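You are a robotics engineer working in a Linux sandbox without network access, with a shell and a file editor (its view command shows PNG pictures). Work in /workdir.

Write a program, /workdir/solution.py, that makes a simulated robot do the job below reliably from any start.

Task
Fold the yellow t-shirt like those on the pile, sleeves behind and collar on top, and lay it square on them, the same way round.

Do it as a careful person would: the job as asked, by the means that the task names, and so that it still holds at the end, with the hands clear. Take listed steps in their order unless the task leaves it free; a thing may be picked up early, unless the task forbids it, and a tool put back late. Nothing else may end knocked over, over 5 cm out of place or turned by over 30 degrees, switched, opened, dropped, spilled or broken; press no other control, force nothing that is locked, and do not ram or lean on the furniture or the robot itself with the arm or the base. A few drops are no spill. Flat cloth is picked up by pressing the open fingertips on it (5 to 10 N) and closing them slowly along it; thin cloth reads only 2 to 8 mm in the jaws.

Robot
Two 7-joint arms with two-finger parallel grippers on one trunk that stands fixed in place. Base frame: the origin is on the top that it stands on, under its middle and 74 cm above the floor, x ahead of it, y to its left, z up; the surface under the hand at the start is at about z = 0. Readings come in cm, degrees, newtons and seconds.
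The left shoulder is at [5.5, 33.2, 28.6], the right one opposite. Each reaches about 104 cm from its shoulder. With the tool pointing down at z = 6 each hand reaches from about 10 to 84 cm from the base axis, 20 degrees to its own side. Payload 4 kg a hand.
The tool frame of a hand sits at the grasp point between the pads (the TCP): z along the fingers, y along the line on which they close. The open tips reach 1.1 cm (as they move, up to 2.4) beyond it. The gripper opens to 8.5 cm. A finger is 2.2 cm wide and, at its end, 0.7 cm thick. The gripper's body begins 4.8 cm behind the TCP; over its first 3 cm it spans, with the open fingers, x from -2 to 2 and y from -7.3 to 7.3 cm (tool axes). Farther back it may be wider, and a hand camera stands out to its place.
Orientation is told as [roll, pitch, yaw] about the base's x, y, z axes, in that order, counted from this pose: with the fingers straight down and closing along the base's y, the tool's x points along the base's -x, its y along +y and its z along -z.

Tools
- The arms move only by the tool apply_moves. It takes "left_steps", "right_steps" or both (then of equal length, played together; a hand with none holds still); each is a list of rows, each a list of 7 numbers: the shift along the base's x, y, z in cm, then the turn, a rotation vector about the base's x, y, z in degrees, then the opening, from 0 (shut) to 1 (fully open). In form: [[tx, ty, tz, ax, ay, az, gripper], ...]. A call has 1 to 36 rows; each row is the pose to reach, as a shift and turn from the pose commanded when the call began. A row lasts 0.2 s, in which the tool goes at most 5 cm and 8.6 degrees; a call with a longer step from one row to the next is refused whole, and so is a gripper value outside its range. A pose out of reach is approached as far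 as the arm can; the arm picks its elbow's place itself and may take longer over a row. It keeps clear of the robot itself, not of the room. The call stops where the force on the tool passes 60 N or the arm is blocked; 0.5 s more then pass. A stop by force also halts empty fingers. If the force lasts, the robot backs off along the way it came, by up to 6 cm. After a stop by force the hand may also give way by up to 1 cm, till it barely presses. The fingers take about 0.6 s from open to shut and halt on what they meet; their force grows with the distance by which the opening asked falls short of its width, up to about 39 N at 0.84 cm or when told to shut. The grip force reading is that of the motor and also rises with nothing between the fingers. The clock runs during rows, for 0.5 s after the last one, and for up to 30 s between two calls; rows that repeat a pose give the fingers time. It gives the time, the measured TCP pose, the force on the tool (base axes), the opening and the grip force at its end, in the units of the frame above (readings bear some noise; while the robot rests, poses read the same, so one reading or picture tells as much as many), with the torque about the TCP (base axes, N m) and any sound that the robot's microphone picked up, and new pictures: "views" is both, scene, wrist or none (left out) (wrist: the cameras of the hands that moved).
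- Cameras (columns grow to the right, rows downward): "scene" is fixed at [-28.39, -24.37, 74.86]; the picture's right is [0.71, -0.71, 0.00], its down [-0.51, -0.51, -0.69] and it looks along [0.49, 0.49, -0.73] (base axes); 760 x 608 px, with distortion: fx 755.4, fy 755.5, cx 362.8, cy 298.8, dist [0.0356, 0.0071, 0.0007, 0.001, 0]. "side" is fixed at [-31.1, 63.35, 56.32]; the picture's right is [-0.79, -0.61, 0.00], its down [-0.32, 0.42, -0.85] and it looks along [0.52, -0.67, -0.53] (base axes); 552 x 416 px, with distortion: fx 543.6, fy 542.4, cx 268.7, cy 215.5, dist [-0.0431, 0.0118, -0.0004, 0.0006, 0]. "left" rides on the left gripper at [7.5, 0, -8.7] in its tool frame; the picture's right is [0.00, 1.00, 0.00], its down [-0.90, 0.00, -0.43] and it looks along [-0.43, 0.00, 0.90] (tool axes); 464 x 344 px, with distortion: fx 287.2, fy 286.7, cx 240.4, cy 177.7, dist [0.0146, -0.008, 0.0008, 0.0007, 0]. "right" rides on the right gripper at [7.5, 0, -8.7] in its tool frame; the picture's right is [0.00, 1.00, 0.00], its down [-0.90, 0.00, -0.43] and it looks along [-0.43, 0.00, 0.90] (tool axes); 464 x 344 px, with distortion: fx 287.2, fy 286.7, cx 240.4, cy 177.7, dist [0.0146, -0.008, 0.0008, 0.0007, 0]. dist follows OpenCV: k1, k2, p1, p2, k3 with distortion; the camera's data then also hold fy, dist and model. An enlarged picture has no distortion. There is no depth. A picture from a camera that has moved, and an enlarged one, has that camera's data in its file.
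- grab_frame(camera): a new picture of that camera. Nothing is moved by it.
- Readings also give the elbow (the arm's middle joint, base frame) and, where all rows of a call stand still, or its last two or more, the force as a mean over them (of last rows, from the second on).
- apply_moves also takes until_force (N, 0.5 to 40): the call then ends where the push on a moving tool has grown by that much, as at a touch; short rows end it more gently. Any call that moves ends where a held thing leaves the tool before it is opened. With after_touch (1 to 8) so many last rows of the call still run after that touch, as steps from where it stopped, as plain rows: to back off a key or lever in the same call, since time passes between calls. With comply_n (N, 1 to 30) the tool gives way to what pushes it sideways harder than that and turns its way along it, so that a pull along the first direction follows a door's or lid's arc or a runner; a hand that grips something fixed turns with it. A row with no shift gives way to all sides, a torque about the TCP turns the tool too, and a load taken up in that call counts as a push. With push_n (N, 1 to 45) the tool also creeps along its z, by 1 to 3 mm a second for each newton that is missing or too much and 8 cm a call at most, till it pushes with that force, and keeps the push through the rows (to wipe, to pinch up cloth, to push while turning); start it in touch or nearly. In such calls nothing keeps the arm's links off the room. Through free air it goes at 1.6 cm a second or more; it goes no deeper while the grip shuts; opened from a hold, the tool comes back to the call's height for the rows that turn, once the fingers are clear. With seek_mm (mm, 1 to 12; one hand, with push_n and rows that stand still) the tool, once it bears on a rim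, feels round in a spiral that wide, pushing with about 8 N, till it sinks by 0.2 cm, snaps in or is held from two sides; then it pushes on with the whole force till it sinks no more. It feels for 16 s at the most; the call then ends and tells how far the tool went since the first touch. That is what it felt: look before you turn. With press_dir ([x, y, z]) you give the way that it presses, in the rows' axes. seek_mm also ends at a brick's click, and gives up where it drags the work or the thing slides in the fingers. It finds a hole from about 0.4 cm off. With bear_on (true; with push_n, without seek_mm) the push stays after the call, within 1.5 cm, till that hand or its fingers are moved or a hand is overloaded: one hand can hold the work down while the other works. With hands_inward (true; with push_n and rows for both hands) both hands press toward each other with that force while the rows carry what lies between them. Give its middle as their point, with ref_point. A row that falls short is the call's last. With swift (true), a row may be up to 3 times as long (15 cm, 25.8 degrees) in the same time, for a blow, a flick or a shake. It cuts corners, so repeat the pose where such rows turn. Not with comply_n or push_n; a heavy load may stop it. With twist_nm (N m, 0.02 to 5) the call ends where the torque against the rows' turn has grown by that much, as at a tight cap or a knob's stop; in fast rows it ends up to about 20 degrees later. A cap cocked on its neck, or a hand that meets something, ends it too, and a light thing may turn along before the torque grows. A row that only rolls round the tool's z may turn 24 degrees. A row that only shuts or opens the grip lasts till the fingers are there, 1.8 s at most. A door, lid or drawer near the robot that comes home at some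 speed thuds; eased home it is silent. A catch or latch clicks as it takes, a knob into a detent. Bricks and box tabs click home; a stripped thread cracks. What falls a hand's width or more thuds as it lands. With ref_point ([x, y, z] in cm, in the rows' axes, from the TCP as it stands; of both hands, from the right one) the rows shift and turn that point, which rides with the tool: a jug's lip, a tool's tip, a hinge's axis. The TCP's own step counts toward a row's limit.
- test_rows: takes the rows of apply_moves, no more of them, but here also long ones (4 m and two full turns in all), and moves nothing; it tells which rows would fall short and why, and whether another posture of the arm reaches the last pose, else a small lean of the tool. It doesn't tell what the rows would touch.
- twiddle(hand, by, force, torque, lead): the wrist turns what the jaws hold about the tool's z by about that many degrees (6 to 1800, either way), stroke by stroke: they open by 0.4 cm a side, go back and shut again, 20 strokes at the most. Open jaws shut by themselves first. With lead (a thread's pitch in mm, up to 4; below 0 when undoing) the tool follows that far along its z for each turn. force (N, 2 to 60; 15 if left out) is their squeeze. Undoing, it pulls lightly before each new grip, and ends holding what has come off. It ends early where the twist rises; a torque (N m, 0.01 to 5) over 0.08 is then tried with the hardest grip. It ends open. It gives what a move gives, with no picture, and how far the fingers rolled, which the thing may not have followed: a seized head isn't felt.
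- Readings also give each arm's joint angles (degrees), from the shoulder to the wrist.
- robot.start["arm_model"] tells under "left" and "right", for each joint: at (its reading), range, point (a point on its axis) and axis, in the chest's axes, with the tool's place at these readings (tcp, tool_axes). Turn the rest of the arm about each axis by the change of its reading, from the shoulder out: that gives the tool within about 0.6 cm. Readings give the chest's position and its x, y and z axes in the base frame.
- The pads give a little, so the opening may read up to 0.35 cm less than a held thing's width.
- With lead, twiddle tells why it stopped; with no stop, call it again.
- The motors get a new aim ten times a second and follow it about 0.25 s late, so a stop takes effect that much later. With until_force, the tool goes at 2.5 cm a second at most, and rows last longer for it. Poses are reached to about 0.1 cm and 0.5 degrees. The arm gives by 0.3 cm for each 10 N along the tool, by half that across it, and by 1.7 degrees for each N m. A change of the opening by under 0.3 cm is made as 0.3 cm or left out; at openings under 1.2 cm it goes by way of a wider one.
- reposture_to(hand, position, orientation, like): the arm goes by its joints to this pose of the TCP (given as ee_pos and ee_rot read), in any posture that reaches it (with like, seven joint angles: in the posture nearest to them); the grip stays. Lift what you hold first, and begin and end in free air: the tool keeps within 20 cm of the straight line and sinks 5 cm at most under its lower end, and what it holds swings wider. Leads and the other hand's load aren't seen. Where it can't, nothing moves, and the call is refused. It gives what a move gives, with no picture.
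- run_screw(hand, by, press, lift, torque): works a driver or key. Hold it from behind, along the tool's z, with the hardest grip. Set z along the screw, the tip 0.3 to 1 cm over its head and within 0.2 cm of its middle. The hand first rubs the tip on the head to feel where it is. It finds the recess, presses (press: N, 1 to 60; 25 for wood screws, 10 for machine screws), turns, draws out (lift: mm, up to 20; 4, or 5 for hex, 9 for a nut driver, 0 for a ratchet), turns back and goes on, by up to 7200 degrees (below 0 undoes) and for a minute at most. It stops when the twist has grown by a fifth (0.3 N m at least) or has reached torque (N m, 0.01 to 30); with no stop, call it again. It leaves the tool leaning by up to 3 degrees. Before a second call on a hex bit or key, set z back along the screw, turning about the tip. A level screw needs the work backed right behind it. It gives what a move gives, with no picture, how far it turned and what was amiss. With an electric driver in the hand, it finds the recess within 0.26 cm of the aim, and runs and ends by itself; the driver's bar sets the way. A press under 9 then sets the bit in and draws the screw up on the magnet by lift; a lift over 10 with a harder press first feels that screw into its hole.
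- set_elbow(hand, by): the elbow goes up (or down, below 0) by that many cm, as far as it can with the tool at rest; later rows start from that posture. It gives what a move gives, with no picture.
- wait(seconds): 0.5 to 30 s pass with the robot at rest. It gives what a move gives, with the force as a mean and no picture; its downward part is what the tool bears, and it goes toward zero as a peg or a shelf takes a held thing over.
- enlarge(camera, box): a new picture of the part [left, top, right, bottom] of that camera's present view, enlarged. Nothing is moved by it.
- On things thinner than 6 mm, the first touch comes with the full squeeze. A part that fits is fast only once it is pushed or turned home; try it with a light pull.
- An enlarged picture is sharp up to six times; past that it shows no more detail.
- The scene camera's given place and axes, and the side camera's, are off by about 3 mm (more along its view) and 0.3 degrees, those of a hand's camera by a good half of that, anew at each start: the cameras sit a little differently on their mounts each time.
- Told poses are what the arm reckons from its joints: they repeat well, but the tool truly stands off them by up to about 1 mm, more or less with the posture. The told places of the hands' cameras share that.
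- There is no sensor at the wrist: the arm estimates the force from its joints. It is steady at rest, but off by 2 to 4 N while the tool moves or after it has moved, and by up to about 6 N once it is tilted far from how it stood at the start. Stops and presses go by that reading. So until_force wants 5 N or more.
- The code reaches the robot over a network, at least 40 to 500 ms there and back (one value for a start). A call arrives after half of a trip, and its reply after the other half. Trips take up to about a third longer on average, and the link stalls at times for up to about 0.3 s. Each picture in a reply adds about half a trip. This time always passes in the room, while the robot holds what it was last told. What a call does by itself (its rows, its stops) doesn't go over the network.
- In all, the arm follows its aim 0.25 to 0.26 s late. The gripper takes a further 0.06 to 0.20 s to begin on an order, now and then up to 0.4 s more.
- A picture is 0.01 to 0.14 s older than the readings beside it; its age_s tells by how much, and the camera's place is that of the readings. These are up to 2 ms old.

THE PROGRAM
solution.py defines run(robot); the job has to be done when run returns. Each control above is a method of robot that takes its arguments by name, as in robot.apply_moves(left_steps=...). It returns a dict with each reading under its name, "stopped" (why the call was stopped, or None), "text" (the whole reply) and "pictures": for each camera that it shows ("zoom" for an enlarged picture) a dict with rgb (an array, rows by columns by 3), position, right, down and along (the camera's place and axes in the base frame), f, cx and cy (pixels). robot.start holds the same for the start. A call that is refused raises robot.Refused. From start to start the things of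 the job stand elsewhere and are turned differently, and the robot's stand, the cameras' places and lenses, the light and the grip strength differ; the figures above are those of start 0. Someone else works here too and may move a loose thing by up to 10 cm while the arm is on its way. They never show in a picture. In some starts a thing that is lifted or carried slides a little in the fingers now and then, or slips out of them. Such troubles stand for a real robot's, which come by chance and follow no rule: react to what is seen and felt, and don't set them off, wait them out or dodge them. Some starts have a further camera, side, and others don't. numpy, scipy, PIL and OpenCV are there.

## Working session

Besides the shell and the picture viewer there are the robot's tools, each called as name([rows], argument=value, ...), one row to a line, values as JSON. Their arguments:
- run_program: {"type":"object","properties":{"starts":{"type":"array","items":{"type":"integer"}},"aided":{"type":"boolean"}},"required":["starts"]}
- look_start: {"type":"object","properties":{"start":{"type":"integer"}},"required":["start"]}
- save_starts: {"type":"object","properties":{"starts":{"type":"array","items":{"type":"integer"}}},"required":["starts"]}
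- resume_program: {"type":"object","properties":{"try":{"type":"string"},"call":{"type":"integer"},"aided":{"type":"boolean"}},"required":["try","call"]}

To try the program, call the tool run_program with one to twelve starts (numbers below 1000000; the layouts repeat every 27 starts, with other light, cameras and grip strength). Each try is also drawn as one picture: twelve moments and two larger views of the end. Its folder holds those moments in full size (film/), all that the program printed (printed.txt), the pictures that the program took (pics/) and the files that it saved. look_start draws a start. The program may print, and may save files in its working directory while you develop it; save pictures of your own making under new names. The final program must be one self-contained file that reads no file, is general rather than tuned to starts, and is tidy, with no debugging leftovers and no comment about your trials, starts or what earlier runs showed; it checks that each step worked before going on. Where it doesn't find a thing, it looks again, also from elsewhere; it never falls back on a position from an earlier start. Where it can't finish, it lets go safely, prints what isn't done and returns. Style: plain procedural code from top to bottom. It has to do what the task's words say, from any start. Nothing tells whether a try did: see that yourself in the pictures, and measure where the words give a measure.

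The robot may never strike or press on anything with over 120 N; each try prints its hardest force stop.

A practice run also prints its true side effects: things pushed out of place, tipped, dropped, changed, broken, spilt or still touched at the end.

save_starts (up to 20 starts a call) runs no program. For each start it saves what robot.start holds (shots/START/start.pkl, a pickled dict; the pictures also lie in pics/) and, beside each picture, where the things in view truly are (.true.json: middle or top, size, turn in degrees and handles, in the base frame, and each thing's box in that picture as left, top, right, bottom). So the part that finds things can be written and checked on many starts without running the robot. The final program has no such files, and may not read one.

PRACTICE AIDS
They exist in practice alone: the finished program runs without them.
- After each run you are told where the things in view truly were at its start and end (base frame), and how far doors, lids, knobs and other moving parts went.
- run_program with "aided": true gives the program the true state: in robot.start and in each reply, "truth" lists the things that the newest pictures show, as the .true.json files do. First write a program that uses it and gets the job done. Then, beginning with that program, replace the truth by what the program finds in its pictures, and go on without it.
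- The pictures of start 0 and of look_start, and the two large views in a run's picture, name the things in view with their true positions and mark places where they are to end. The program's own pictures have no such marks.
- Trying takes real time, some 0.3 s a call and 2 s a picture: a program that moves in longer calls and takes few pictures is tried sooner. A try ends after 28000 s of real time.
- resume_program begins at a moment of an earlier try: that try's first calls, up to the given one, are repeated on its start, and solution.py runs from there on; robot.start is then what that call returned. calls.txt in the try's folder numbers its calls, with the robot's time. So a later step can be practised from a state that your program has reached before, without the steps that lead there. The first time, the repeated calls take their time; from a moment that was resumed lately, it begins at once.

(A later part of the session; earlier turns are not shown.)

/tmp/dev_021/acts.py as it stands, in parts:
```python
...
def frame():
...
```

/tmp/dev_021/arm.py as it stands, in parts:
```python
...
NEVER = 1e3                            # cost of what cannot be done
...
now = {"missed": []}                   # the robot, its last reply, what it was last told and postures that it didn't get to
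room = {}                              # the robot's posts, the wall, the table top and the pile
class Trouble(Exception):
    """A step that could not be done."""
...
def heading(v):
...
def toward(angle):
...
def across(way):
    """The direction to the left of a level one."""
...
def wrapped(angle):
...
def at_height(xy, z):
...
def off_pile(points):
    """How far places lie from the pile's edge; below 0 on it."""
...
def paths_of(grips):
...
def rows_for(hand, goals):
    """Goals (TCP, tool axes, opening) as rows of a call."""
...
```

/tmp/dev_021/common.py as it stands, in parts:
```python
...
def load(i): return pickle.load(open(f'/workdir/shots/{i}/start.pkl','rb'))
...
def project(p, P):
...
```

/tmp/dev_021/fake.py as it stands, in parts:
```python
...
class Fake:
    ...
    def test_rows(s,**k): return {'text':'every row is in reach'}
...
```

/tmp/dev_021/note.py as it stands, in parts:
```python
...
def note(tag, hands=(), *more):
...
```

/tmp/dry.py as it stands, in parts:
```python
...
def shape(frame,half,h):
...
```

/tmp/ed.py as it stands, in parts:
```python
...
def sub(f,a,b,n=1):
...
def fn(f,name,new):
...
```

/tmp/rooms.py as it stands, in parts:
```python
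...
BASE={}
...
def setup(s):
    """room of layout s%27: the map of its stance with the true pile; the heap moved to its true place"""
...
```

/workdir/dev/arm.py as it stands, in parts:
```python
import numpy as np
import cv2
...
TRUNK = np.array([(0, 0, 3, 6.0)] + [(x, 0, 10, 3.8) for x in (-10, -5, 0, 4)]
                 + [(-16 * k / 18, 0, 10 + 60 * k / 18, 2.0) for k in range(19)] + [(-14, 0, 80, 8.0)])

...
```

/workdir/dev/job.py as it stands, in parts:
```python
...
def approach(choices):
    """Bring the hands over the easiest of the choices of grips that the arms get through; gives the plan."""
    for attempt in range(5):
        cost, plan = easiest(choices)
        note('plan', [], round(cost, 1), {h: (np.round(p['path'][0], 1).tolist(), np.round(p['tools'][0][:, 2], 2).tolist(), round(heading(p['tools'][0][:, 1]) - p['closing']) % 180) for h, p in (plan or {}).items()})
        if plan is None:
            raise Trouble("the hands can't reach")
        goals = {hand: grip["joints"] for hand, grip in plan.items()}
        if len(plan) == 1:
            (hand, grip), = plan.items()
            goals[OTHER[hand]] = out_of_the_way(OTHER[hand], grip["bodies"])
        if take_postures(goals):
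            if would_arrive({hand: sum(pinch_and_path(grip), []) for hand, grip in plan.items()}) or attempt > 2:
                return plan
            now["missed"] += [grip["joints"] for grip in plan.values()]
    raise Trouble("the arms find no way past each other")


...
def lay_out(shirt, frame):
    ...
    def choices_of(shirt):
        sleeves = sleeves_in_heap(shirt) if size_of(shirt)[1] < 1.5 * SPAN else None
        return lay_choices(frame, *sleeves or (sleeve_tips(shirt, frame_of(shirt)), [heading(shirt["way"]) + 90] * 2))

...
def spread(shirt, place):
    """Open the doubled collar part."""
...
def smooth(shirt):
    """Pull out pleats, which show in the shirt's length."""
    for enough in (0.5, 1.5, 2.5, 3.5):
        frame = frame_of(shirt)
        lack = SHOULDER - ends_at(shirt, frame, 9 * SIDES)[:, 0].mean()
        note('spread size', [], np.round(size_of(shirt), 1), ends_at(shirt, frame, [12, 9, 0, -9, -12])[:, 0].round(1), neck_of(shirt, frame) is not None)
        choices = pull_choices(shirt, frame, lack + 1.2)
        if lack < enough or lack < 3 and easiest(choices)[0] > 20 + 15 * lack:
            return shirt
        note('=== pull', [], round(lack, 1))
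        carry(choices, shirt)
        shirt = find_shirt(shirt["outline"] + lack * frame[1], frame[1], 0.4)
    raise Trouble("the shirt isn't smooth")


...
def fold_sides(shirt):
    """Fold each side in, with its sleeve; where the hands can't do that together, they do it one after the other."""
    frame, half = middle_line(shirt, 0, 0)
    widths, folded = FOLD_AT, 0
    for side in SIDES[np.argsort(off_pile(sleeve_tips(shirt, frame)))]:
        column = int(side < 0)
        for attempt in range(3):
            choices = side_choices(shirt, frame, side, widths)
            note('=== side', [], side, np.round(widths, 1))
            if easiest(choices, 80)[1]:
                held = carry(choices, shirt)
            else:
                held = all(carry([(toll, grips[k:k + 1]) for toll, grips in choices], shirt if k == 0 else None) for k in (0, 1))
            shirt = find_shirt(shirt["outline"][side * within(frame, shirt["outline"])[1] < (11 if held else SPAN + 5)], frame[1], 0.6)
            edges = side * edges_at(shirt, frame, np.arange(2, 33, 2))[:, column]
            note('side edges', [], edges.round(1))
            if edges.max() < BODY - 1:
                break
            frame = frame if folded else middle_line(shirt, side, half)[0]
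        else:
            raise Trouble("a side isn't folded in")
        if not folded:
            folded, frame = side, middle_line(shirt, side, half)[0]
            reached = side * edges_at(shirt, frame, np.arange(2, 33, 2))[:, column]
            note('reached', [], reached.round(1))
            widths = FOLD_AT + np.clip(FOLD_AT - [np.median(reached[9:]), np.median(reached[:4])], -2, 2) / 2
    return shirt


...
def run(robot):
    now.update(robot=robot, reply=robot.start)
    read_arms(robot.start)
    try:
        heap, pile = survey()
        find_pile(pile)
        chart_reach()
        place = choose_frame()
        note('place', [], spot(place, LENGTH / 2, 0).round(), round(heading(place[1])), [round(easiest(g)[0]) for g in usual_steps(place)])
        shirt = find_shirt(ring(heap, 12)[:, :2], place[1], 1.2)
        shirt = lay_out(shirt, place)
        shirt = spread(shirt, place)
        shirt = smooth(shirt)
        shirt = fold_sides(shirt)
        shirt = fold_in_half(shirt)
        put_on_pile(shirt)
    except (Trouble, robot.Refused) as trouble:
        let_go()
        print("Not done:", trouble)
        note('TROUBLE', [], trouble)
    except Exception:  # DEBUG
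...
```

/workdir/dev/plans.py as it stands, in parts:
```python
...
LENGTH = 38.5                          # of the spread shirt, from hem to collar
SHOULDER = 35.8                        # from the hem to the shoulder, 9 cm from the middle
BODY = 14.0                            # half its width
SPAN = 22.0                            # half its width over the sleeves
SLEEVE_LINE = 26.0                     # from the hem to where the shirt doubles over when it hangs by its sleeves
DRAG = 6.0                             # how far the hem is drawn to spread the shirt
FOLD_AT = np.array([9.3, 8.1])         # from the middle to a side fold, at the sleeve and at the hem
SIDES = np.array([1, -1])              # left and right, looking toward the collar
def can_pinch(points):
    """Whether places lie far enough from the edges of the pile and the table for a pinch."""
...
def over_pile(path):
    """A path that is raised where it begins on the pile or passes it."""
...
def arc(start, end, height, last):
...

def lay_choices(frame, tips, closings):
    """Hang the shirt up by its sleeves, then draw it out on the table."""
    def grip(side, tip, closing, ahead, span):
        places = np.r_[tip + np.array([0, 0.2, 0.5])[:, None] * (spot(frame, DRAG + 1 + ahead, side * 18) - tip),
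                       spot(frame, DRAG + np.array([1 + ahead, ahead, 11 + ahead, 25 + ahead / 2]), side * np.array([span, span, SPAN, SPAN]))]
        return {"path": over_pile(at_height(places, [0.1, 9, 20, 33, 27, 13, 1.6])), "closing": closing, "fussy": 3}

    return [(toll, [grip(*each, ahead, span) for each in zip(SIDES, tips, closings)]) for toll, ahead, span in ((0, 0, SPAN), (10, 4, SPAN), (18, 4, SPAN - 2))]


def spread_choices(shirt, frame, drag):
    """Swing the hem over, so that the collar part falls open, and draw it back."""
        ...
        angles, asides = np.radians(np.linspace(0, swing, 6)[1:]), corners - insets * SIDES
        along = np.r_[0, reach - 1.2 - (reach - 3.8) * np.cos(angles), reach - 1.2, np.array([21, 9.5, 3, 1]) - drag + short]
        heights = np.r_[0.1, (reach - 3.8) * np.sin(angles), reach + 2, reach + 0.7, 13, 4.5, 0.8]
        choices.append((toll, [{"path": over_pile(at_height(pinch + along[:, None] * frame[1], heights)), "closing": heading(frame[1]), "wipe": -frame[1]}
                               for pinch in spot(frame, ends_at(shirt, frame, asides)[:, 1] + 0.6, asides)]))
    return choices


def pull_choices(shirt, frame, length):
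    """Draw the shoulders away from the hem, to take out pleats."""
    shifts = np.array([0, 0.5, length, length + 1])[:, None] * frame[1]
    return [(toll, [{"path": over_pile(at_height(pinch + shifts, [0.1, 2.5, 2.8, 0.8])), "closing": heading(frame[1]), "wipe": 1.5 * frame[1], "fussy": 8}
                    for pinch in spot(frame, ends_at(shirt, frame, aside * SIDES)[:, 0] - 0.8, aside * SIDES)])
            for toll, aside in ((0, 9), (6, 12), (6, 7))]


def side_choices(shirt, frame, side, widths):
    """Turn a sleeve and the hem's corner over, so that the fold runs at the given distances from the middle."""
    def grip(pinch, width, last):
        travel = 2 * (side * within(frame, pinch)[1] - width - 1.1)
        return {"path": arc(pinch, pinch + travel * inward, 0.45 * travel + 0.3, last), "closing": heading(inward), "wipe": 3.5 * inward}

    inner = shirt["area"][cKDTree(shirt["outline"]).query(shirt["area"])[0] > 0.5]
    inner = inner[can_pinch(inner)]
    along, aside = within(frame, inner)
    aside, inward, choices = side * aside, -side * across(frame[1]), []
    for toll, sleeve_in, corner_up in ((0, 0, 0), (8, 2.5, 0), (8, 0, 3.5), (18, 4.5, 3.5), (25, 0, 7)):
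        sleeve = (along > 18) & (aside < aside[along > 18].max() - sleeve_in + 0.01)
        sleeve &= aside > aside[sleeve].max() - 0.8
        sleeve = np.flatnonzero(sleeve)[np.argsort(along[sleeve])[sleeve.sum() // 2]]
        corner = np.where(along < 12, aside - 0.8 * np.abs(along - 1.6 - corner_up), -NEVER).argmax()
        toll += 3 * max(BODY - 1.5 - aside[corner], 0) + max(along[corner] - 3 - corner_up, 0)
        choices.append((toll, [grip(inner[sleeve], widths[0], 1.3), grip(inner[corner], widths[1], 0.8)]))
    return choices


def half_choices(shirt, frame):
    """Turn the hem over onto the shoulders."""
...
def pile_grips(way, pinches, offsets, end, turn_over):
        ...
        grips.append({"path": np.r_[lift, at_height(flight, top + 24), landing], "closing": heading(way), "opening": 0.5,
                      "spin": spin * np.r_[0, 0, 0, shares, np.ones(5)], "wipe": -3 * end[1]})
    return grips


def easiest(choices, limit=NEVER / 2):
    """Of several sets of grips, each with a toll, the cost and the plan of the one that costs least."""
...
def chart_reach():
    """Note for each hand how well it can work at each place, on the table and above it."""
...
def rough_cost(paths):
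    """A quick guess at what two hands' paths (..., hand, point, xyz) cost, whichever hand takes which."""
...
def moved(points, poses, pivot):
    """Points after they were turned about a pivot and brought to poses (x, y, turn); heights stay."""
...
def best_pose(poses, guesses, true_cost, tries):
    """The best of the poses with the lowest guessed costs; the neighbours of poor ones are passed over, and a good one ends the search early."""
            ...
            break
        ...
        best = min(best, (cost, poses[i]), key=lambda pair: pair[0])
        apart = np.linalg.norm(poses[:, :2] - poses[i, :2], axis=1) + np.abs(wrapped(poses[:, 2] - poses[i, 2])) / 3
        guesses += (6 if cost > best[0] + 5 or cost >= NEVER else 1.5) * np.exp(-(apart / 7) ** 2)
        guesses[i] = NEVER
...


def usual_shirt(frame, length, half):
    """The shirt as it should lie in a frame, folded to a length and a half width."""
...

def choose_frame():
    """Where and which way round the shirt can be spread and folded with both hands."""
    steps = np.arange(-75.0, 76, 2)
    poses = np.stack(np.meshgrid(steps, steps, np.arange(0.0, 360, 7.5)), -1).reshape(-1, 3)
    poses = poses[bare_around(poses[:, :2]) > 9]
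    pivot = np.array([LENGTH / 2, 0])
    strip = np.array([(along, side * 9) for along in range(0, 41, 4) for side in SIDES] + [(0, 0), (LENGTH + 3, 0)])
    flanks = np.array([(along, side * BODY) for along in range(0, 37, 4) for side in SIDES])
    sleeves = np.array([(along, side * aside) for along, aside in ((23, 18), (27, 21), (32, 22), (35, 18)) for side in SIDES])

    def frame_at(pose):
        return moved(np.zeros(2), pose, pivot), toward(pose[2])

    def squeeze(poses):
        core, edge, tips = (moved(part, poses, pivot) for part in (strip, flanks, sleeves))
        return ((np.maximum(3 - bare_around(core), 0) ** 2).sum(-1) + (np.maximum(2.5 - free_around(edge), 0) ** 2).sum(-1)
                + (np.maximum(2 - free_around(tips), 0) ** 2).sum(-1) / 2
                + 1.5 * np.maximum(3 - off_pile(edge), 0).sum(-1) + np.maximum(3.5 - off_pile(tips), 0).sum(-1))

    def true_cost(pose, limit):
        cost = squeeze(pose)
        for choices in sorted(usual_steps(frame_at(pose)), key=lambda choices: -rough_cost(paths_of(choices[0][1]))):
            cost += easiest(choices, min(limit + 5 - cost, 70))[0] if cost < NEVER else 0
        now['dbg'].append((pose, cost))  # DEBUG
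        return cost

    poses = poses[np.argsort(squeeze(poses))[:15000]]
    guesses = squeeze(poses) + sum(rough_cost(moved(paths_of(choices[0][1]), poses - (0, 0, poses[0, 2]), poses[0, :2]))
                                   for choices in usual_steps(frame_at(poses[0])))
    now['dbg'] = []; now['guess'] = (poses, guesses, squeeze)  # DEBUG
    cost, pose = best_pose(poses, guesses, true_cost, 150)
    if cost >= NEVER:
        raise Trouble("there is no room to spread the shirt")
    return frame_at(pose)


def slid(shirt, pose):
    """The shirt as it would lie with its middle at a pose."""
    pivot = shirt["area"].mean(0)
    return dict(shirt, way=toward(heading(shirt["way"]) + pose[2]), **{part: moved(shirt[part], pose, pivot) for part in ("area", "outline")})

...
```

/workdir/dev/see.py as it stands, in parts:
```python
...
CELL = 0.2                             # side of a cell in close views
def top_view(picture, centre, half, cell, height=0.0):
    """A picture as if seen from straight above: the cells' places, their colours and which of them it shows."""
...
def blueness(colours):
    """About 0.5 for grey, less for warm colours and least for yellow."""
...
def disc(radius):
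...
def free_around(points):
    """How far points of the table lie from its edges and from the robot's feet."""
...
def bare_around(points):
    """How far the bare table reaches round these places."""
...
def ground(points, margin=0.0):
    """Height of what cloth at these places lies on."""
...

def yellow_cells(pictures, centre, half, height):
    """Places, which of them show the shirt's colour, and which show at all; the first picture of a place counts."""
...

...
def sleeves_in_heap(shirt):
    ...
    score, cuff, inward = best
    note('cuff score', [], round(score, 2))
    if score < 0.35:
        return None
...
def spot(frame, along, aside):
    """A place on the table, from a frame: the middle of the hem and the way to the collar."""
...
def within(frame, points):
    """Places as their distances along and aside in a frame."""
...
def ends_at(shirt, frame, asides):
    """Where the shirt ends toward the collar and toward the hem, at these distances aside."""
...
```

```bash
cd /workdir; cat > /tmp/t11.py <<'E'
import glob,re
n=0
for f in sorted(glob.glob('/workdir/runs/0[012]*/log.txt')):
    L=open(f).read().split('\n'); own=None; step=''
    for l in L:
        if l.strip().startswith('own'): own=l
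        if '===' in l: step=l.split('===')[1].split()[0]
        if '] carried' in l and own:
            n+=1; top=float(own.split('top')[1])
            if top>9.3: print(f.split('/')[-2],step,own.strip())
print(n)
E
python /tmp/t11.py; ls runs/022_start606/film runs/022_start606/pics | head -60 | tr '\n' ' '
```

```text
020_start412 spread own [[52.9, 24.5, 0.2], [51.2, -1.9, 11.3], [22.6, -10.5, 1.1], [24.0, 30.1, 1.0]] neck [18.4, 8.7, 0.4] open 0.89 top 11.8
022_start606 spread own [[37.1, 23.1, 0.2], [51.4, 1.6, 11.0], [30.2, -20.4, 5.0], [11.1, 14.2, 0.9]] neck [17.3, -6.5, 0.4] open 0.86 top 11.5
258
runs/022_start606/film: 00_0s.png 01_36s.png 02_61s.png 03_106s.png 04_145s.png 05_189s.png 06_270s.png 07_335s.png 08_425s.png 09_561s.png 10_694s.png 11_841s.png  runs/022_start606/pics: 000_left.json 000_left.png 000_right.json 000_right.png 000_scene.json 000_scene.png 000_side.json 000_side.png 005_right.json 005_right.png 018_left.json 018_left.png 034_right.json 034_right.png 044_right.json 044_right.png 058_right.json 058_right.png 086_right.json 086_right.png 093_left.json 093_left.png 106_right.json 106_right.png 122_right.json 122_right.png 129_right.json 129_right.png 137_right.json 137_right.png 143_right.json 143_right.png 153_left.json 153_left.png 159_left.json 159_left.png 165_right.json 165_right.png 174_right.json 174_right.png 184_right.json 184_right.png 191_left.json 191_left.png 197_right.json 
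```

```bash
cd /workdir; cat > /tmp/t12.py <<'E'
import glob,pickle,sys; sys.path.insert(0,'/workdir/dev')
from plans import *
R=[]
for d in sorted(glob.glob('/workdir/runs/02[012]_start*')):
    for f in sorted(glob.glob(d+'/state*.pkl'))[::2]:
        tag,sh,rm,Y,more=pickle.load(open(f,'rb')); room.update(rm); p=sh['pictures'][0]
        rgb=cv2.GaussianBlur(p['rgb'].astype(np.float32),(0,0),0.7)+2; c=rgb[p['clear']>0]; b=blueness(c); l=c.sum(-1)
        bright=l>0.7*np.percentile(l,80); ref=np.median(b[bright&(b>0.85*np.percentile(b[bright],90))])
        px=project(p,at_height(sh['area'],ground(sh['area'])+sh['height']))[0].astype(int); ok=(px>0).all(1)&(px[:,0]<rgb.shape[1])&(px[:,1]<rgb.shape[0]); y=blueness(rgb[px[ok,1],px[ok,0]])
        R.append((int(d.split('start')[-1]),int(f[-6:-4]),ref,*np.percentile(y,(10,50,75)),np.median(y)/ref))
R=np.array(R); print(len(R)); np.set_printoptions(suppress=True,precision=3,linewidth=150)
print(np.percentile(R[:,2:],(0,1,10,50,90,99,100),axis=0)); print(R[np.argsort(-R[:,4])[:10]]); print(R[np.argsort(R[:,2])[:6]]); print(R[np.argsort(-R[:,6])[:6]])
E
python /tmp/t12.py
```

```text
125
[[0.482 0.157 0.164 0.168 0.333]
 [0.483 0.158 0.165 0.17  0.339]
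 [0.49  0.164 0.172 0.179 0.348]
 [0.529 0.182 0.19  0.195 0.359]
 [0.565 0.199 0.205 0.21  0.37 ]
 [0.6   0.215 0.222 0.227 0.377]
 [0.602 0.217 0.223 0.232 0.382]]
[[607.      3.      0.597   0.215   0.223   0.232   0.374]
 [607.      1.      0.602   0.217   0.223   0.226   0.37 ]
 [607.     13.      0.598   0.215   0.221   0.226   0.37 ]
 [607.      7.      0.596   0.214   0.219   0.223   0.368]
 [607.     11.      0.601   0.212   0.218   0.222   0.363]
 [607.      9.      0.596   0.211   0.217   0.221   0.364]
 [467.      1.      0.571   0.204   0.212   0.219   0.371]
 [517.      1.      0.566   0.205   0.211   0.218   0.373]
 [553.      1.      0.567   0.203   0.21    0.218   0.371]
 [517.      5.      0.563   0.203   0.207   0.209   0.367]]
[[511.      3.      0.482   0.164   0.17    0.174   0.353]
 [511.      1.      0.483   0.168   0.178   0.187   0.369]
 [506.      1.      0.484   0.158   0.166   0.175   0.344]
 [506.      3.      0.484   0.157   0.164   0.169   0.339]
 [613.      1.      0.485   0.161   0.168   0.177   0.347]
 [613.      7.      0.485   0.159   0.167   0.174   0.345]]
[[618.     11.      0.53    0.192   0.202   0.22    0.382]
 [383.      1.      0.53    0.193   0.2     0.209   0.377]
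 [478.      1.      0.533   0.192   0.2     0.208   0.376]
 [588.      1.      0.5     0.178   0.188   0.198   0.375]
 [596.      7.      0.507   0.173   0.19    0.21    0.375]
 [607.      3.      0.597   0.215   0.223   0.232   0.374]]
```

```bash
cd /workdir; cp -r dev /tmp/dev_022; cat /tmp/ed.py; python dev/brief.py 022 'side edges|reached|neck|=== side' | cut -c1-900
```

```text
import re,os
os.chdir('/workdir')
def sub(f,a,b,n=1):
    t=open(f'dev/{f}.py').read(); assert t.count(a)>=1,(f,a); open(f'dev/{f}.py','w').write(t.replace(a,b) if n==0 else t.replace(a,b,n))
def fn(f,name,new):
    t=open(f'dev/{f}.py').read(); m=re.search(r'^def '+name+r'\(.*?(?=^def |^# -----|^exec|\Z)',t,re.S|re.M); assert m,name
    open(f'dev/{f}.py','w').write(t[:m.start()]+(new.strip('\n')+'\n\n\n' if new else '')+t[m.end():])
# 594 0 [2780s t=607.1] neck [37.3 0.6] [14.4 -14.4] | === side 1 [9.3 8.1] | side edges [7.8 7.8 7.8 7.8 7.8 7.8 7.8 7.7 7.7 7.7 7.6 7.4 7.4 7.4 7.3 7.2] | neck [37.2 1.4] [10.7 -10.8] | reached [6.9 6.9 6.9 6.8 6.8 6.8 6.8 6.8 6.7 6.7 6.6 6.4 6.4 6.3 6.3 6.1] | === side -1 [10.3 8.7] | side edges [9.4 9.4 9.4 9.3 9.1 9 8.9 8.6 8.4 8.2 7.9 7.6 7.5 7.4 7.1 6.4]
# 596 2 [2937s t=701.1] 
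# 599 5 [1618s t=392.4] neck [38.2 0.8] [14.4 -14.4] | === side 1 [9.3 8.1] | side edges [9.4 9.4 9.4 9.4 9.5 9.4 9.4 9.4 9.3 9.3 9.3 9.3 9.2 9.2 9 8.9] | neck [38.2 0.7] [11.6 -11.6] | reached [8.6 8.7 8.7 8.8 8.9 8.9 8.9 8.8 8.8 8.8 8.8 8.8 8.7 8.8 8.7 8.5] | === side -1 [9.6 7.8] | side edges [6.3 6.7 6.8 7.3 7.7 8 8.3 8.5 8.8 8.9 9 9 9.2 9.4 9.5 9.5]
# 600 6 [3106s t=567.9] neck [37.4 1.3] [13.5 -13.7] | === side -1 [9.3 8.1] | side edges [6.8 7 7.5 7.9 8.3 8.5 8.8 9 9.1 9.2 9.2 9.3 9.5 9.6 9.5 9.3] | neck [37 1] [10.2 -10 ] | reached [6.3 6.5 7 7.4 7.7 8 8.3 8.5 8.6 8.7 8.7 8.8 8.9 9.1 9 8.8] | === side 1 [9.6 8.8] | side edges [10.2 10.2 9.8 9.9 10 10.2 10.3 10.3 10.3 10.2 10.1 10.1 10.1 10.1
# 606 12 [3454s t=840.7] neck False [9 -9.8] | === side 1 [9.3 8.1] | side edges [2 3.6 3.9 4.5 5.7 5.9 5.6 7.2 8 8.4 8.5 8.5 8.4 8.4 7.8 8.8] | neck [39.3 -0.2] [6.8 -6.7] | reached [3.1 4.1 4.4 5.3 6.3 6.3 6.2 8 8.6 9 9.1 9.1 9 8.9 8.7 9.4] | === side -1 [9.4 9.1] | side edges [13.2 13.8 13.6 13.1 12.8 12.1 11.9 11.5 11.2 11 10.9 10.7 10.6 10.5 | === side -1 [9.4 9.1] | side edges [10.5 11.5 12.2 12.7 12.8 12.7 12.6 12.5 12.4 12.1 11.9 11.8 11.6 11.4
# 607 13 [3376s t=712.8] neck [36.2 1 ] [14.1 -13.9] | === side 1 [9.3 8.1] | side edges [9.7 9.3 9.5 9.9 10 10 9.8 9.7 10 9.9 9.9 9.8 9.7 9.1 | neck [35.2 -0.8] [11.2 -11.3] | reached [8.5 8.4 8.7 9 9.2 9.3 9.2 9.3 9.6 9.6 9.6 9.6 9.6 9.1 | === side -1 [9.2 7.9] | side edges [8.3 8.3 8.2 8.4 8.6 8.7 8.9 9 12.2 12.5 12.4 12.3 12.2 12.
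# 610 16 [2979s t=753.8] neck [37.9 1.6] [14.7 -14.7] | === side -1 [9.3 8.1] | side edges [8.9 8.9 8.9 8.9 8.9 8.8 8.7 8.7 8.6 8.5 8.4 8.3 8.3 8.2 8.1 7.9] | neck [37.8 0.4] [11.2 -11 ] | reached [7.5 7.5 7.5 7.6 7.6 7.5 7.4 7.4 7.3 7.2 7.1 7 7 6.9 6.8 6.6] | === side 1 [10.3 8.4] | side edges [8.8 9 9.2 9.6 9.8 9.8 9.9 10 10.1 10.2 10.3 10.4 10.6 10.6
# 612 18 [3612s t=705.2] neck False [13.8 -14.3] | === side 1 [9.3 8.1] | side edges [8.3 8.4 8.5 8.6 8.6 8.6 8.6 8.7 8.7 8.7 8.7 8.6 8.6 8.6 8.7 8.5] | neck False [11.3 -11.3] | reached [8.3 8.5 8.5 8.6 8.6 8.6 8.7 8.7 8.7 8.8 8.8 8.7 8.7 8.7 8.8 8.6] | === side -1 [9.6 7.9] | side edges [8.9 9.1 9.2 9.2 9.2 9.1 9.1 9 8.9 8.7 8.6 8.5 8.5 8.2 8.4 8.6]
# 613 19 [2022s t=460.2] neck [37.8 1.3] [14.5 -14.5] | === side 1 [9.3 8.1] | side edges [9.4 9.4 9.4 9.6 9.7 9.7 9.8 9.8 9.9 9.8 9.8 9.7 9.8 9.7 9.7 9.6] | neck [38 0.6] [11.3 -11.4] | reached [8.1 8.1 8.1 8.2 8.3 8.4 8.4 8.4 8.5 8.4 8.4 8.3 8.3 8.3 8.3 8.2] | === side -1 [9.8 8.1] | side edges [9.3 9.3 9.4 9.5 9.5 9.6 9.7 9.7 9.7 9.7 9.7 9.7 9.8 9.9 9.8 9.7]
# 616 22 [1742s t=393.8] 
# 617 23 [2788s t=560.2] neck [37.9 0.8] [14.5 -14.5] | === side 1 [9.3 8.1] | side edges [9.3 9.3 9.2 9.3 9.2 9.1 9 8.9 8.7 8.6 8.5 8.3 8.2 8.1 8 7.9] | neck [38 1.1] [11.3 -11.5] | reached [8.2 8.2 8.2 8.3 8.2 8.2 8.1 8 7.9 7.8 7.7 7.6 7.5 7.4 7.4 7.3] | === side -1 [10.2 8 ] | side edges [9.3 9.5 9.7 9.9 10.1 10.3 10.3 10.4 10.5 10.5 10.4 10.6 10.8 10.9
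# 618 24 [2956s t=713.3] neck False [14.2 -14.3] | === side -1 [9.3 8.1] | side edges [8.2 8.5 8.7 8.8 9 9 9.1 9.1 9.2 9.2 9.2 9.1 9.2 8.6 9.8 9.9] | neck [36.2 2.2] [10.9 -10.8] | reached [7.2 7.7 7.9 8.1 8.3 8.5 8.6 8.8 8.9 9.1 9.1 9.2 9.2 8.8 | === side 1 [9.4 8.3] | side edges [9.7 9.7 9.6 9.5 9.5 9.5 9.4 9.4 9.3 9.2 9.2 9.2 9.2 9.2 9.1 9 ]
```

```bash
cd /workdir; cat > /tmp/e23.py <<'E'
import sys; sys.path.insert(0,'/tmp')
from ed import *
# ---- arm
sub('arm','import numpy as np','import re\n\nimport numpy as np')
sub('arm','10 + 60 * k / 18, 2.0)','10 + 60 * k / 18, 2.8)')
fn('arm','would_arrive','''
def shortfall(legs):
    """By how much the robot says that the hands would miss one of their goals."""
    text = now["robot"].test_rows(**{hand + "_steps": rows_for(hand, leg) for hand, leg in legs.items()})["text"]
    note('test', [], text[:200])
    return max([float(miss) for miss in re.findall(r"short by ([\\d.]+) cm", text)], default=5 * ("short" in text))
''')
# ---- see
fn('see','yellow_cells','''
def grey_in(picture):
    """The blueness that grey things have in a picture."""
    colours = picture["rgb"][picture["clear"] > 0] + 2.0
    blue = blueness(colours[colours.sum(-1) > 0.7 * np.percentile(colours.sum(-1), 80)])
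    return np.clip(np.median(blue[blue > 0.85 * np.percentile(blue, 90)]), 0.45, 0.65)


def yellow_cells(pictures, centre, half, height):
    """Places, which of them show the shirt's colour, and which show at all; the first picture of a place counts."""
    blue, margin = np.nan, 12 * (off_pile(centre) < -3)
    for picture in pictures:
        places, colours, shown = top_view(picture, centre, half, CELL, lambda places: ground(places, margin) + height)
        blue = np.where(shown & np.isnan(blue), blueness(colours) / grey_in(picture), blue)
    sure = (blue < 0.44) & (free_around(places) > -6)
    return places, (blue < 0.59) & ndimage.binary_dilation(sure, disc(3)), ~np.isnan(blue)
''')
sub('see',"    note('cuff score', [], round(score, 2))\n","    now['cuff'] = round(score, 2)  # DEBUG\n")
# ---- plans
sub('plans','''DRAG = 6.0                             # how far the hem is drawn to spread the shirt
FOLD_AT = np.array([9.3, 8.1]) ''','''FOLD_AT = np.array([9.0, 8.0]) ''')
fn('plans','lay_choices','''
def lay_choices(frame, tips, closings):
    """Hang the shirt up by its sleeves, then draw it out on the table with its hem at the frame."""
    def grip(side, tip, closing, ahead, span):
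        places = spot(frame, ahead + np.array([-1.5, -2.5, 10.5, 24.5]), side * np.array([span, span, SPAN, SPAN]))
        places = np.r_[tip + np.array([0, 0.2, 0.5])[:, None] * (places[0] - side * 4 * across(frame[1]) - tip), places]
        return {"path": over_pile(at_height(places, [0.1, 9, 20, 33, 27.5, 14, 1.6])), "closing": closing, "fussy": 3, "pause": 3}

    return [(toll, [grip(*each, ahead, span) for each in zip(SIDES, tips, closings)])
            for toll, ahead, span in ((0, 0, SPAN), (8, 0, SPAN - 2.5), (14, 3, SPAN), (22, 3, SPAN - 2.5))]
''')
sub('plans','np.array([21, 9.5, 3, 1]) - drag + short]','np.array([15, 3.5, -3, -5]) + np.array([0.5, 0.8, 1, 1]) * (6 - drag + short)]')
sub('plans','"closing": heading(frame[1]), "wipe": -frame[1]}','"closing": heading(frame[1]), "wipe": -2 * frame[1]}')
fn('plans','pull_choices','''
def pull_choices(shirt, frame, length):
    """Draw the shoulders or, with a length below 0, the hem along the table, to take out pleats and tucks."""
    way, choices = np.sign(length) * frame[1], []
    shifts = np.array([0.2, 0.7, abs(length) + 0.2, abs(length) + 1.2])[:, None] * way
    for toll, aside in zip((0, 6, 6), (9, 12, 7) if length > 0 else (12, 9, 7)):
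        edges = spot(frame, ends_at(shirt, frame, aside * SIDES)[:, int(length < 0)], aside * SIDES)
        choices.append((toll, [{"path": over_pile(at_height(edge - way + shifts, [0.1, 2.5, 2.8, 0.8])), "closing": heading(way), "wipe": 1.5 * way, "fussy": 8}
                               for edge in edges]))
    return choices
''')
fn('plans','side_choices','''
def side_choices(shirt, frame, side, widths):
    """Turn a sleeve and the hem's corner over, if they lie beyond the folds at the given distances from the middle."""
    inner = shirt["area"][cKDTree(shirt["outline"]).query(shirt["area"])[0] > 0.5]
    inner = inner[can_pinch(inner)]
    along, aside = within(frame, inner)
    aside, inward, choices = side * aside, -side * across(frame[1]), []
    for toll, sleeve_in, corner_up in ((0, 0, 0), (8, 2.5, 0), (8, 0, 3.5), (18, 4.5, 3.5), (25, 0, 7)):
        sleeve = (along > 15) & (aside < aside[along > 15].max() - sleeve_in + 0.01)
        sleeve &= aside > aside[sleeve].max() - 0.8
        sleeve = np.flatnonzero(sleeve)[np.argsort(along[sleeve])[sleeve.sum() // 2]]
        corner = np.where(along < 12, aside - 0.8 * np.abs(along - 1.6 - corner_up), -NEVER).argmax()
        toll += 3 * np.clip(aside[along < 15].max() - 1 - aside[corner], 0, 5) + max(along[corner] - 3 - corner_up, 0)
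        travels = 2 * (aside[[sleeve, corner]] - widths - 1.1)
        choices.append((toll, [{"path": arc(pinch, pinch + travel * inward, 0.45 * travel + 0.3, last), "closing": heading(inward), "wipe": 3.5 * inward}
                               for pinch, travel, last in zip(inner[[sleeve, corner]], travels, (1.3, 0.8)) if travel > 1.6]))
    return [choice for choice in choices if len(choice[1]) == len(choices[0][1]) > 0]
''')
sub('plans','"wipe": -3 * end[1]})','"wipe": -3 * end[1], "pause": len(shares) + 2})')
fn('plans','usual_steps','''
def usual_steps(frame, drag):
    """The choices of grips for all steps on the table, for a shirt that is laid `drag` ahead of the frame and spread into it."""
    laid = (spot(frame, drag, 0), frame[1])
    return [spread_choices(usual_shirt(laid, SLEEVE_LINE, SPAN), laid, drag),
            lay_choices(laid, spot(laid, 7, SIDES * 10), [heading(frame[1])] * 2)[:2],
            half_choices(usual_shirt(frame, LENGTH, FOLD_AT.mean()), frame),
            *(side_choices(usual_shirt(frame, LENGTH, SPAN), frame, side, FOLD_AT) for side in SIDES)]
''')
fn('plans','choose_frame','''
def choose_frame():
    """Where and which way round the shirt can be spread and folded with both hands: its frames when laid and when spread."""
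    steps = np.arange(-75.0, 76, 2)
    poses = np.stack(np.meshgrid(steps, steps, np.arange(0.0, 360, 7.5), [6.0, 9.5]), -1).reshape(-1, 4)        # x, y, turn and drag
    poses = poses[bare_around(poses[:, :2]) > 9]
    pivot = np.array([LENGTH / 2, 0])
    strip, flanks, sleeves, shoulders = (np.array([(along, side * aside) for along, aside in half for side in SIDES]) for half in (
        [(along, 9) for along in range(0, 41, 4)] + [(0, 2), (LENGTH + 2, 2)], [(along, BODY) for along in range(0, 35, 4)],
        [(23, 18), (27, 21), (31, 22), (34, 18)], [(LENGTH - 1, 3), (SHOULDER, 8), (34, 13), (32, 18)]))

    def frame_at(pose, ahead=0):
        return moved(np.array([ahead, 0]), pose, pivot), toward(pose[2])

    def squeeze(poses):
        core, edge, tips, fall = (moved(part, poses, pivot) for part in (strip, flanks, sleeves, shoulders))
        fall = fall + (poses[..., 3:] * toward(poses[..., 2]))[..., None, :]
        return sum(weight * (np.maximum(lack, 0) ** power).sum(-1) for weight, lack, power in (
            (1, 3 - bare_around(core), 2), (1, 2.5 - free_around(edge), 2), (0.5, 2 - free_around(tips), 2), (0.4, 1 - bare_around(fall), 2),
            (2, 3 - off_pile(edge), 1), (1, 3.5 - off_pile(tips), 1))) + (poses[..., 3] - 6) / 2

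    def true_cost(pose, limit):
        cost = squeeze(pose)
        for choices in sorted(usual_steps(frame_at(pose), pose[3]), key=lambda choices: -rough_cost(paths_of(choices[0][1])) if choices else -NEVER):
            cost += easiest(choices, min(limit + 5 - cost, 70))[0] if cost < NEVER else 0
        now['dbg'].append((pose, cost))  # DEBUG
        return cost

    poses = poses[np.argsort(squeeze(poses))[:20000]]
    guesses = squeeze(poses)
    for drag in np.unique(poses[:, 3]):
        alike = poses[poses[:, 3] == drag]
        guesses[poses[:, 3] == drag] += sum(rough_cost(moved(paths_of(choices[0][1]), alike - (0, 0, alike[0, 2], 0), alike[0, :2]))
                                            for choices in usual_steps(frame_at(alike[0]), drag))
    now['dbg'] = []; now['guess'] = (poses, guesses, squeeze)  # DEBUG
    cost, pose = best_pose(poses, guesses, true_cost, 200)
    if cost >= NEVER:
        raise Trouble("there is no room to spread the shirt")
    return frame_at(pose, pose[3]), frame_at(pose)
''')
sub('plans',"+ np.abs(wrapped(poses[:, 2] - poses[i, 2])) / 3\n","+ np.abs(wrapped(poses[:, 2] - poses[i, 2])) / 3 + np.abs(poses[:, 3:] - poses[i, 3:]).sum(1)\n")
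E
python /tmp/e23.py; cat > /tmp/c1.py <<'E'
from rooms import *
import time
for s in map(int,sys.argv[1:]):
    setup(s); t=time.time(); f=f'/tmp/reach{BASE[s%27]}.pkl'
    if not os.path.exists(f): chart_reach(); pickle.dump((now['left']['reach'],now['right']['reach']),open(f,'wb'))
    now['left']['reach'],now['right']['reach']=pickle.load(open(f,'rb')); t1=time.time()
    try: fr=choose_frame()
    except Trouble: fr=None
    D=sorted(now['dbg'],key=lambda x:x[1]); P,G,sq=now['guess']
    print(s,'t %.0f'%(time.time()-t1),'tried',len(D),'ok',sum(d[1]<NEVER for d in D),[(d[0].tolist(),round(d[1]),round(sq(d[0])),[i for i,e in enumerate(now['dbg']) if e is d][0]) for d in D[:3]],fr and [round(easiest(g)[0]) for g in usual_steps(fr[1],D[0][0][3])],flush=True)
    if fr: pickle.dump(fr,open(f'/workdir/frames/fr{s%27}.pkl','wb'))
E
cd /tmp; rm -f reach*.pkl; export OMP_NUM_THREADS=1 OPENBLAS_NUM_THREADS=1; (timeout 560 python c1.py 0 16 5 18 23 > c1a.txt 2>&1 &); timeout 560 python c1.py 2 12 13 22 ; cat c1a.txt
```

```text
Traceback (most recent call last):
  File "/tmp/c1.py", line 7, in <module>
    try: fr=choose_frame()
            ~~~~~~~~~~~~^^
  File "/workdir/dev/plans.py", line 229, in choose_frame
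    cost, pose = best_pose(poses, guesses, true_cost, 200)
                 ~~~~~~~~~^^^^^^^^^^^^^^^^^^^^^^^^^^^^^^^^
  File "/workdir/dev/plans.py", line 170, in best_pose
    cost = true_cost(poses[i], best[0])
  File "/workdir/dev/plans.py", line 217, in true_cost
    for choices in sorted(usual_steps(frame_at(pose), pose[3]), key=lambda choices: -rough_cost(paths_of(choices[0][1])) if choices else -NEVER):
                   ~~~~~~^^^^^^^^^^^^^^^^^^^^^^^^^^^^^^^^^^^^^^^^^^^^^^^^^^^^^^^^^^^^^^^^^^^^^^^^^^^^^^^^^^^^^^^^^^^^^^^^^^^^^^^^^^^^^^^^^^^^^^^
  File "/workdir/dev/plans.py", line 217, in <lambda>
    for choices in sorted(usual_steps(frame_at(pose), pose[3]), key=lambda choices: -rough_cost(paths_of(choices[0][1])) if choices else -NEVER):
                                                                                     ~~~~~~~~~~^^^^^^^^^^^^^^^^^^^^^^^^^
  File "/workdir/dev/plans.py", line 148, in rough_cost
    tips = paths[..., first, :, :2], paths[..., second, :, :2]
                                     ~~~~~^^^^^^^^^^^^^^^^^^^^
IndexError: index 1 is out of bounds for axis 0 with size 1
```

```bash
cd /workdir; cat > /tmp/e24.py <<'E'
import sys; sys.path.insert(0,'/tmp')
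from ed import *
fn('plans','side_choices','''
def side_choices(shirt, frame, side, widths):
    """Turn over the sleeve and the hem's corner, whichever lie beyond the folds at the given distances from the middle; no choices if neither does."""
    along, aside = within(frame, shirt["area"])
    edges = np.array([(side * aside[part]).max() for part in (along > 15, along < 12)])
    needed = np.flatnonzero(edges - widths > 2.4)
    inner = shirt["area"][(cKDTree(shirt["outline"]).query(shirt["area"])[0] > 0.5) & can_pinch(shirt["area"])]
    along, aside = within(frame, inner)
    aside, inward, choices = side * aside, -side * across(frame[1]), []
    for toll, sleeve_in, corner_up in ((0, 0, 0), (8, 2.5, 0), (8, 0, 3.5), (18, 4.5, 3.5), (25, 0, 7)) if len(needed) else ():
        sleeve = (along > 15) & (aside < aside[along > 15].max() - sleeve_in + 0.01)
        sleeve &= aside > aside[sleeve].max() - 0.8
        sleeve = np.flatnonzero(sleeve)[np.argsort(along[sleeve])[sleeve.sum() // 2]]
        corner = np.where(along < 12, aside - 0.8 * np.abs(along - 1.6 - corner_up), -NEVER).argmax()
        toll += 4 * max(edges[1] - 1.5 - aside[corner], 0) + max(along[corner] - 3 - corner_up, 0)
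        pinches, travels = inner[[sleeve, corner]], np.maximum(2 * (aside[[sleeve, corner]] - widths - 1.1), 3)
        choices.append((toll, [{"path": arc(pinches[k], pinches[k] + travels[k] * inward, 0.45 * travels[k] + 0.3, (1.3, 0.8)[k]),
                                "closing": heading(inward), "wipe": 3.5 * inward} for k in needed]))
    return choices
''')
sub('plans'," if choices else -NEVER):","):")
E
python /tmp/e24.py; cd /tmp; export OMP_NUM_THREADS=1 OPENBLAS_NUM_THREADS=1; (timeout 560 python c1.py 0 16 5 18 23 > c1a.txt 2>&1 &); timeout 560 python c1.py 2 12 13 22 ; cat c1a.txt
```

```text
2 t 130 tried 164 ok 3 [([25.0, -3.0, 52.5, 9.5], 88, 16, 25), ([23.0, -3.0, 60.0, 6.0], 97, 5, 0), ([25.0, 1.0, 67.5, 6.0], 99, 10, 21)] [20, 9, 11, 23, 10]
12 t 145 tried 200 ok 2 [([25.0, 1.0, 217.5, 6.0], 180, 73, 63), ([-23.0, 41.0, 45.0, 6.0], 188, 5, 2), ([-23.0, 39.0, 120.0, 6.0], 1000, 0, 29)] [11, 10, 50, 4, 33]
13 t 71 tried 49 ok 4 [([25.0, -5.0, 60.0, 6.0], 45, 0, 3), ([27.0, -5.0, 60.0, 6.0], 46, 1, 1), ([29.0, -5.0, 52.5, 6.0], 47, 4, 4)] [11, 8, 7, 12, 6]
22 t 43 tried 200 ok 0 [([-15.0, -27.0, 90.0, 6.0], 1000, 0, 8), ([-15.0, -33.0, 262.5, 6.0], 1000, 0, 117), ([-17.0, -27.0, 90.0, 6.0], 1000, 0, 47)] None
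0 t 94 tried 55 ok 7 [([-29.0, 21.0, 45.0, 6.0], 48, 1, 5), ([-27.0, 23.0, 60.0, 9.5], 50, 2, 48), ([-25.0, 19.0, 52.5, 9.5], 50, 2, 33)] [8, 6, 10, 12, 11]
16 t 78 tried 47 ok 6 [([-25.0, 19.0, 52.5, 6.0], 44, 0, 12), ([-29.0, 21.0, 45.0, 6.0], 46, 1, 5), ([-31.0, 23.0, 45.0, 6.0], 47, 1, 11)] [9, 12, 7, 3, 12]
5 t 47 tried 24 ok 1 [([31.0, 9.0, 172.5, 6.0], 28, 0, 0), ([29.0, 17.0, 30.0, 6.0], 1000, 0, 21), ([33.0, 15.0, 0.0, 6.0], 1014, 0, 8)] [4, 3, 12, 2, 7]
```

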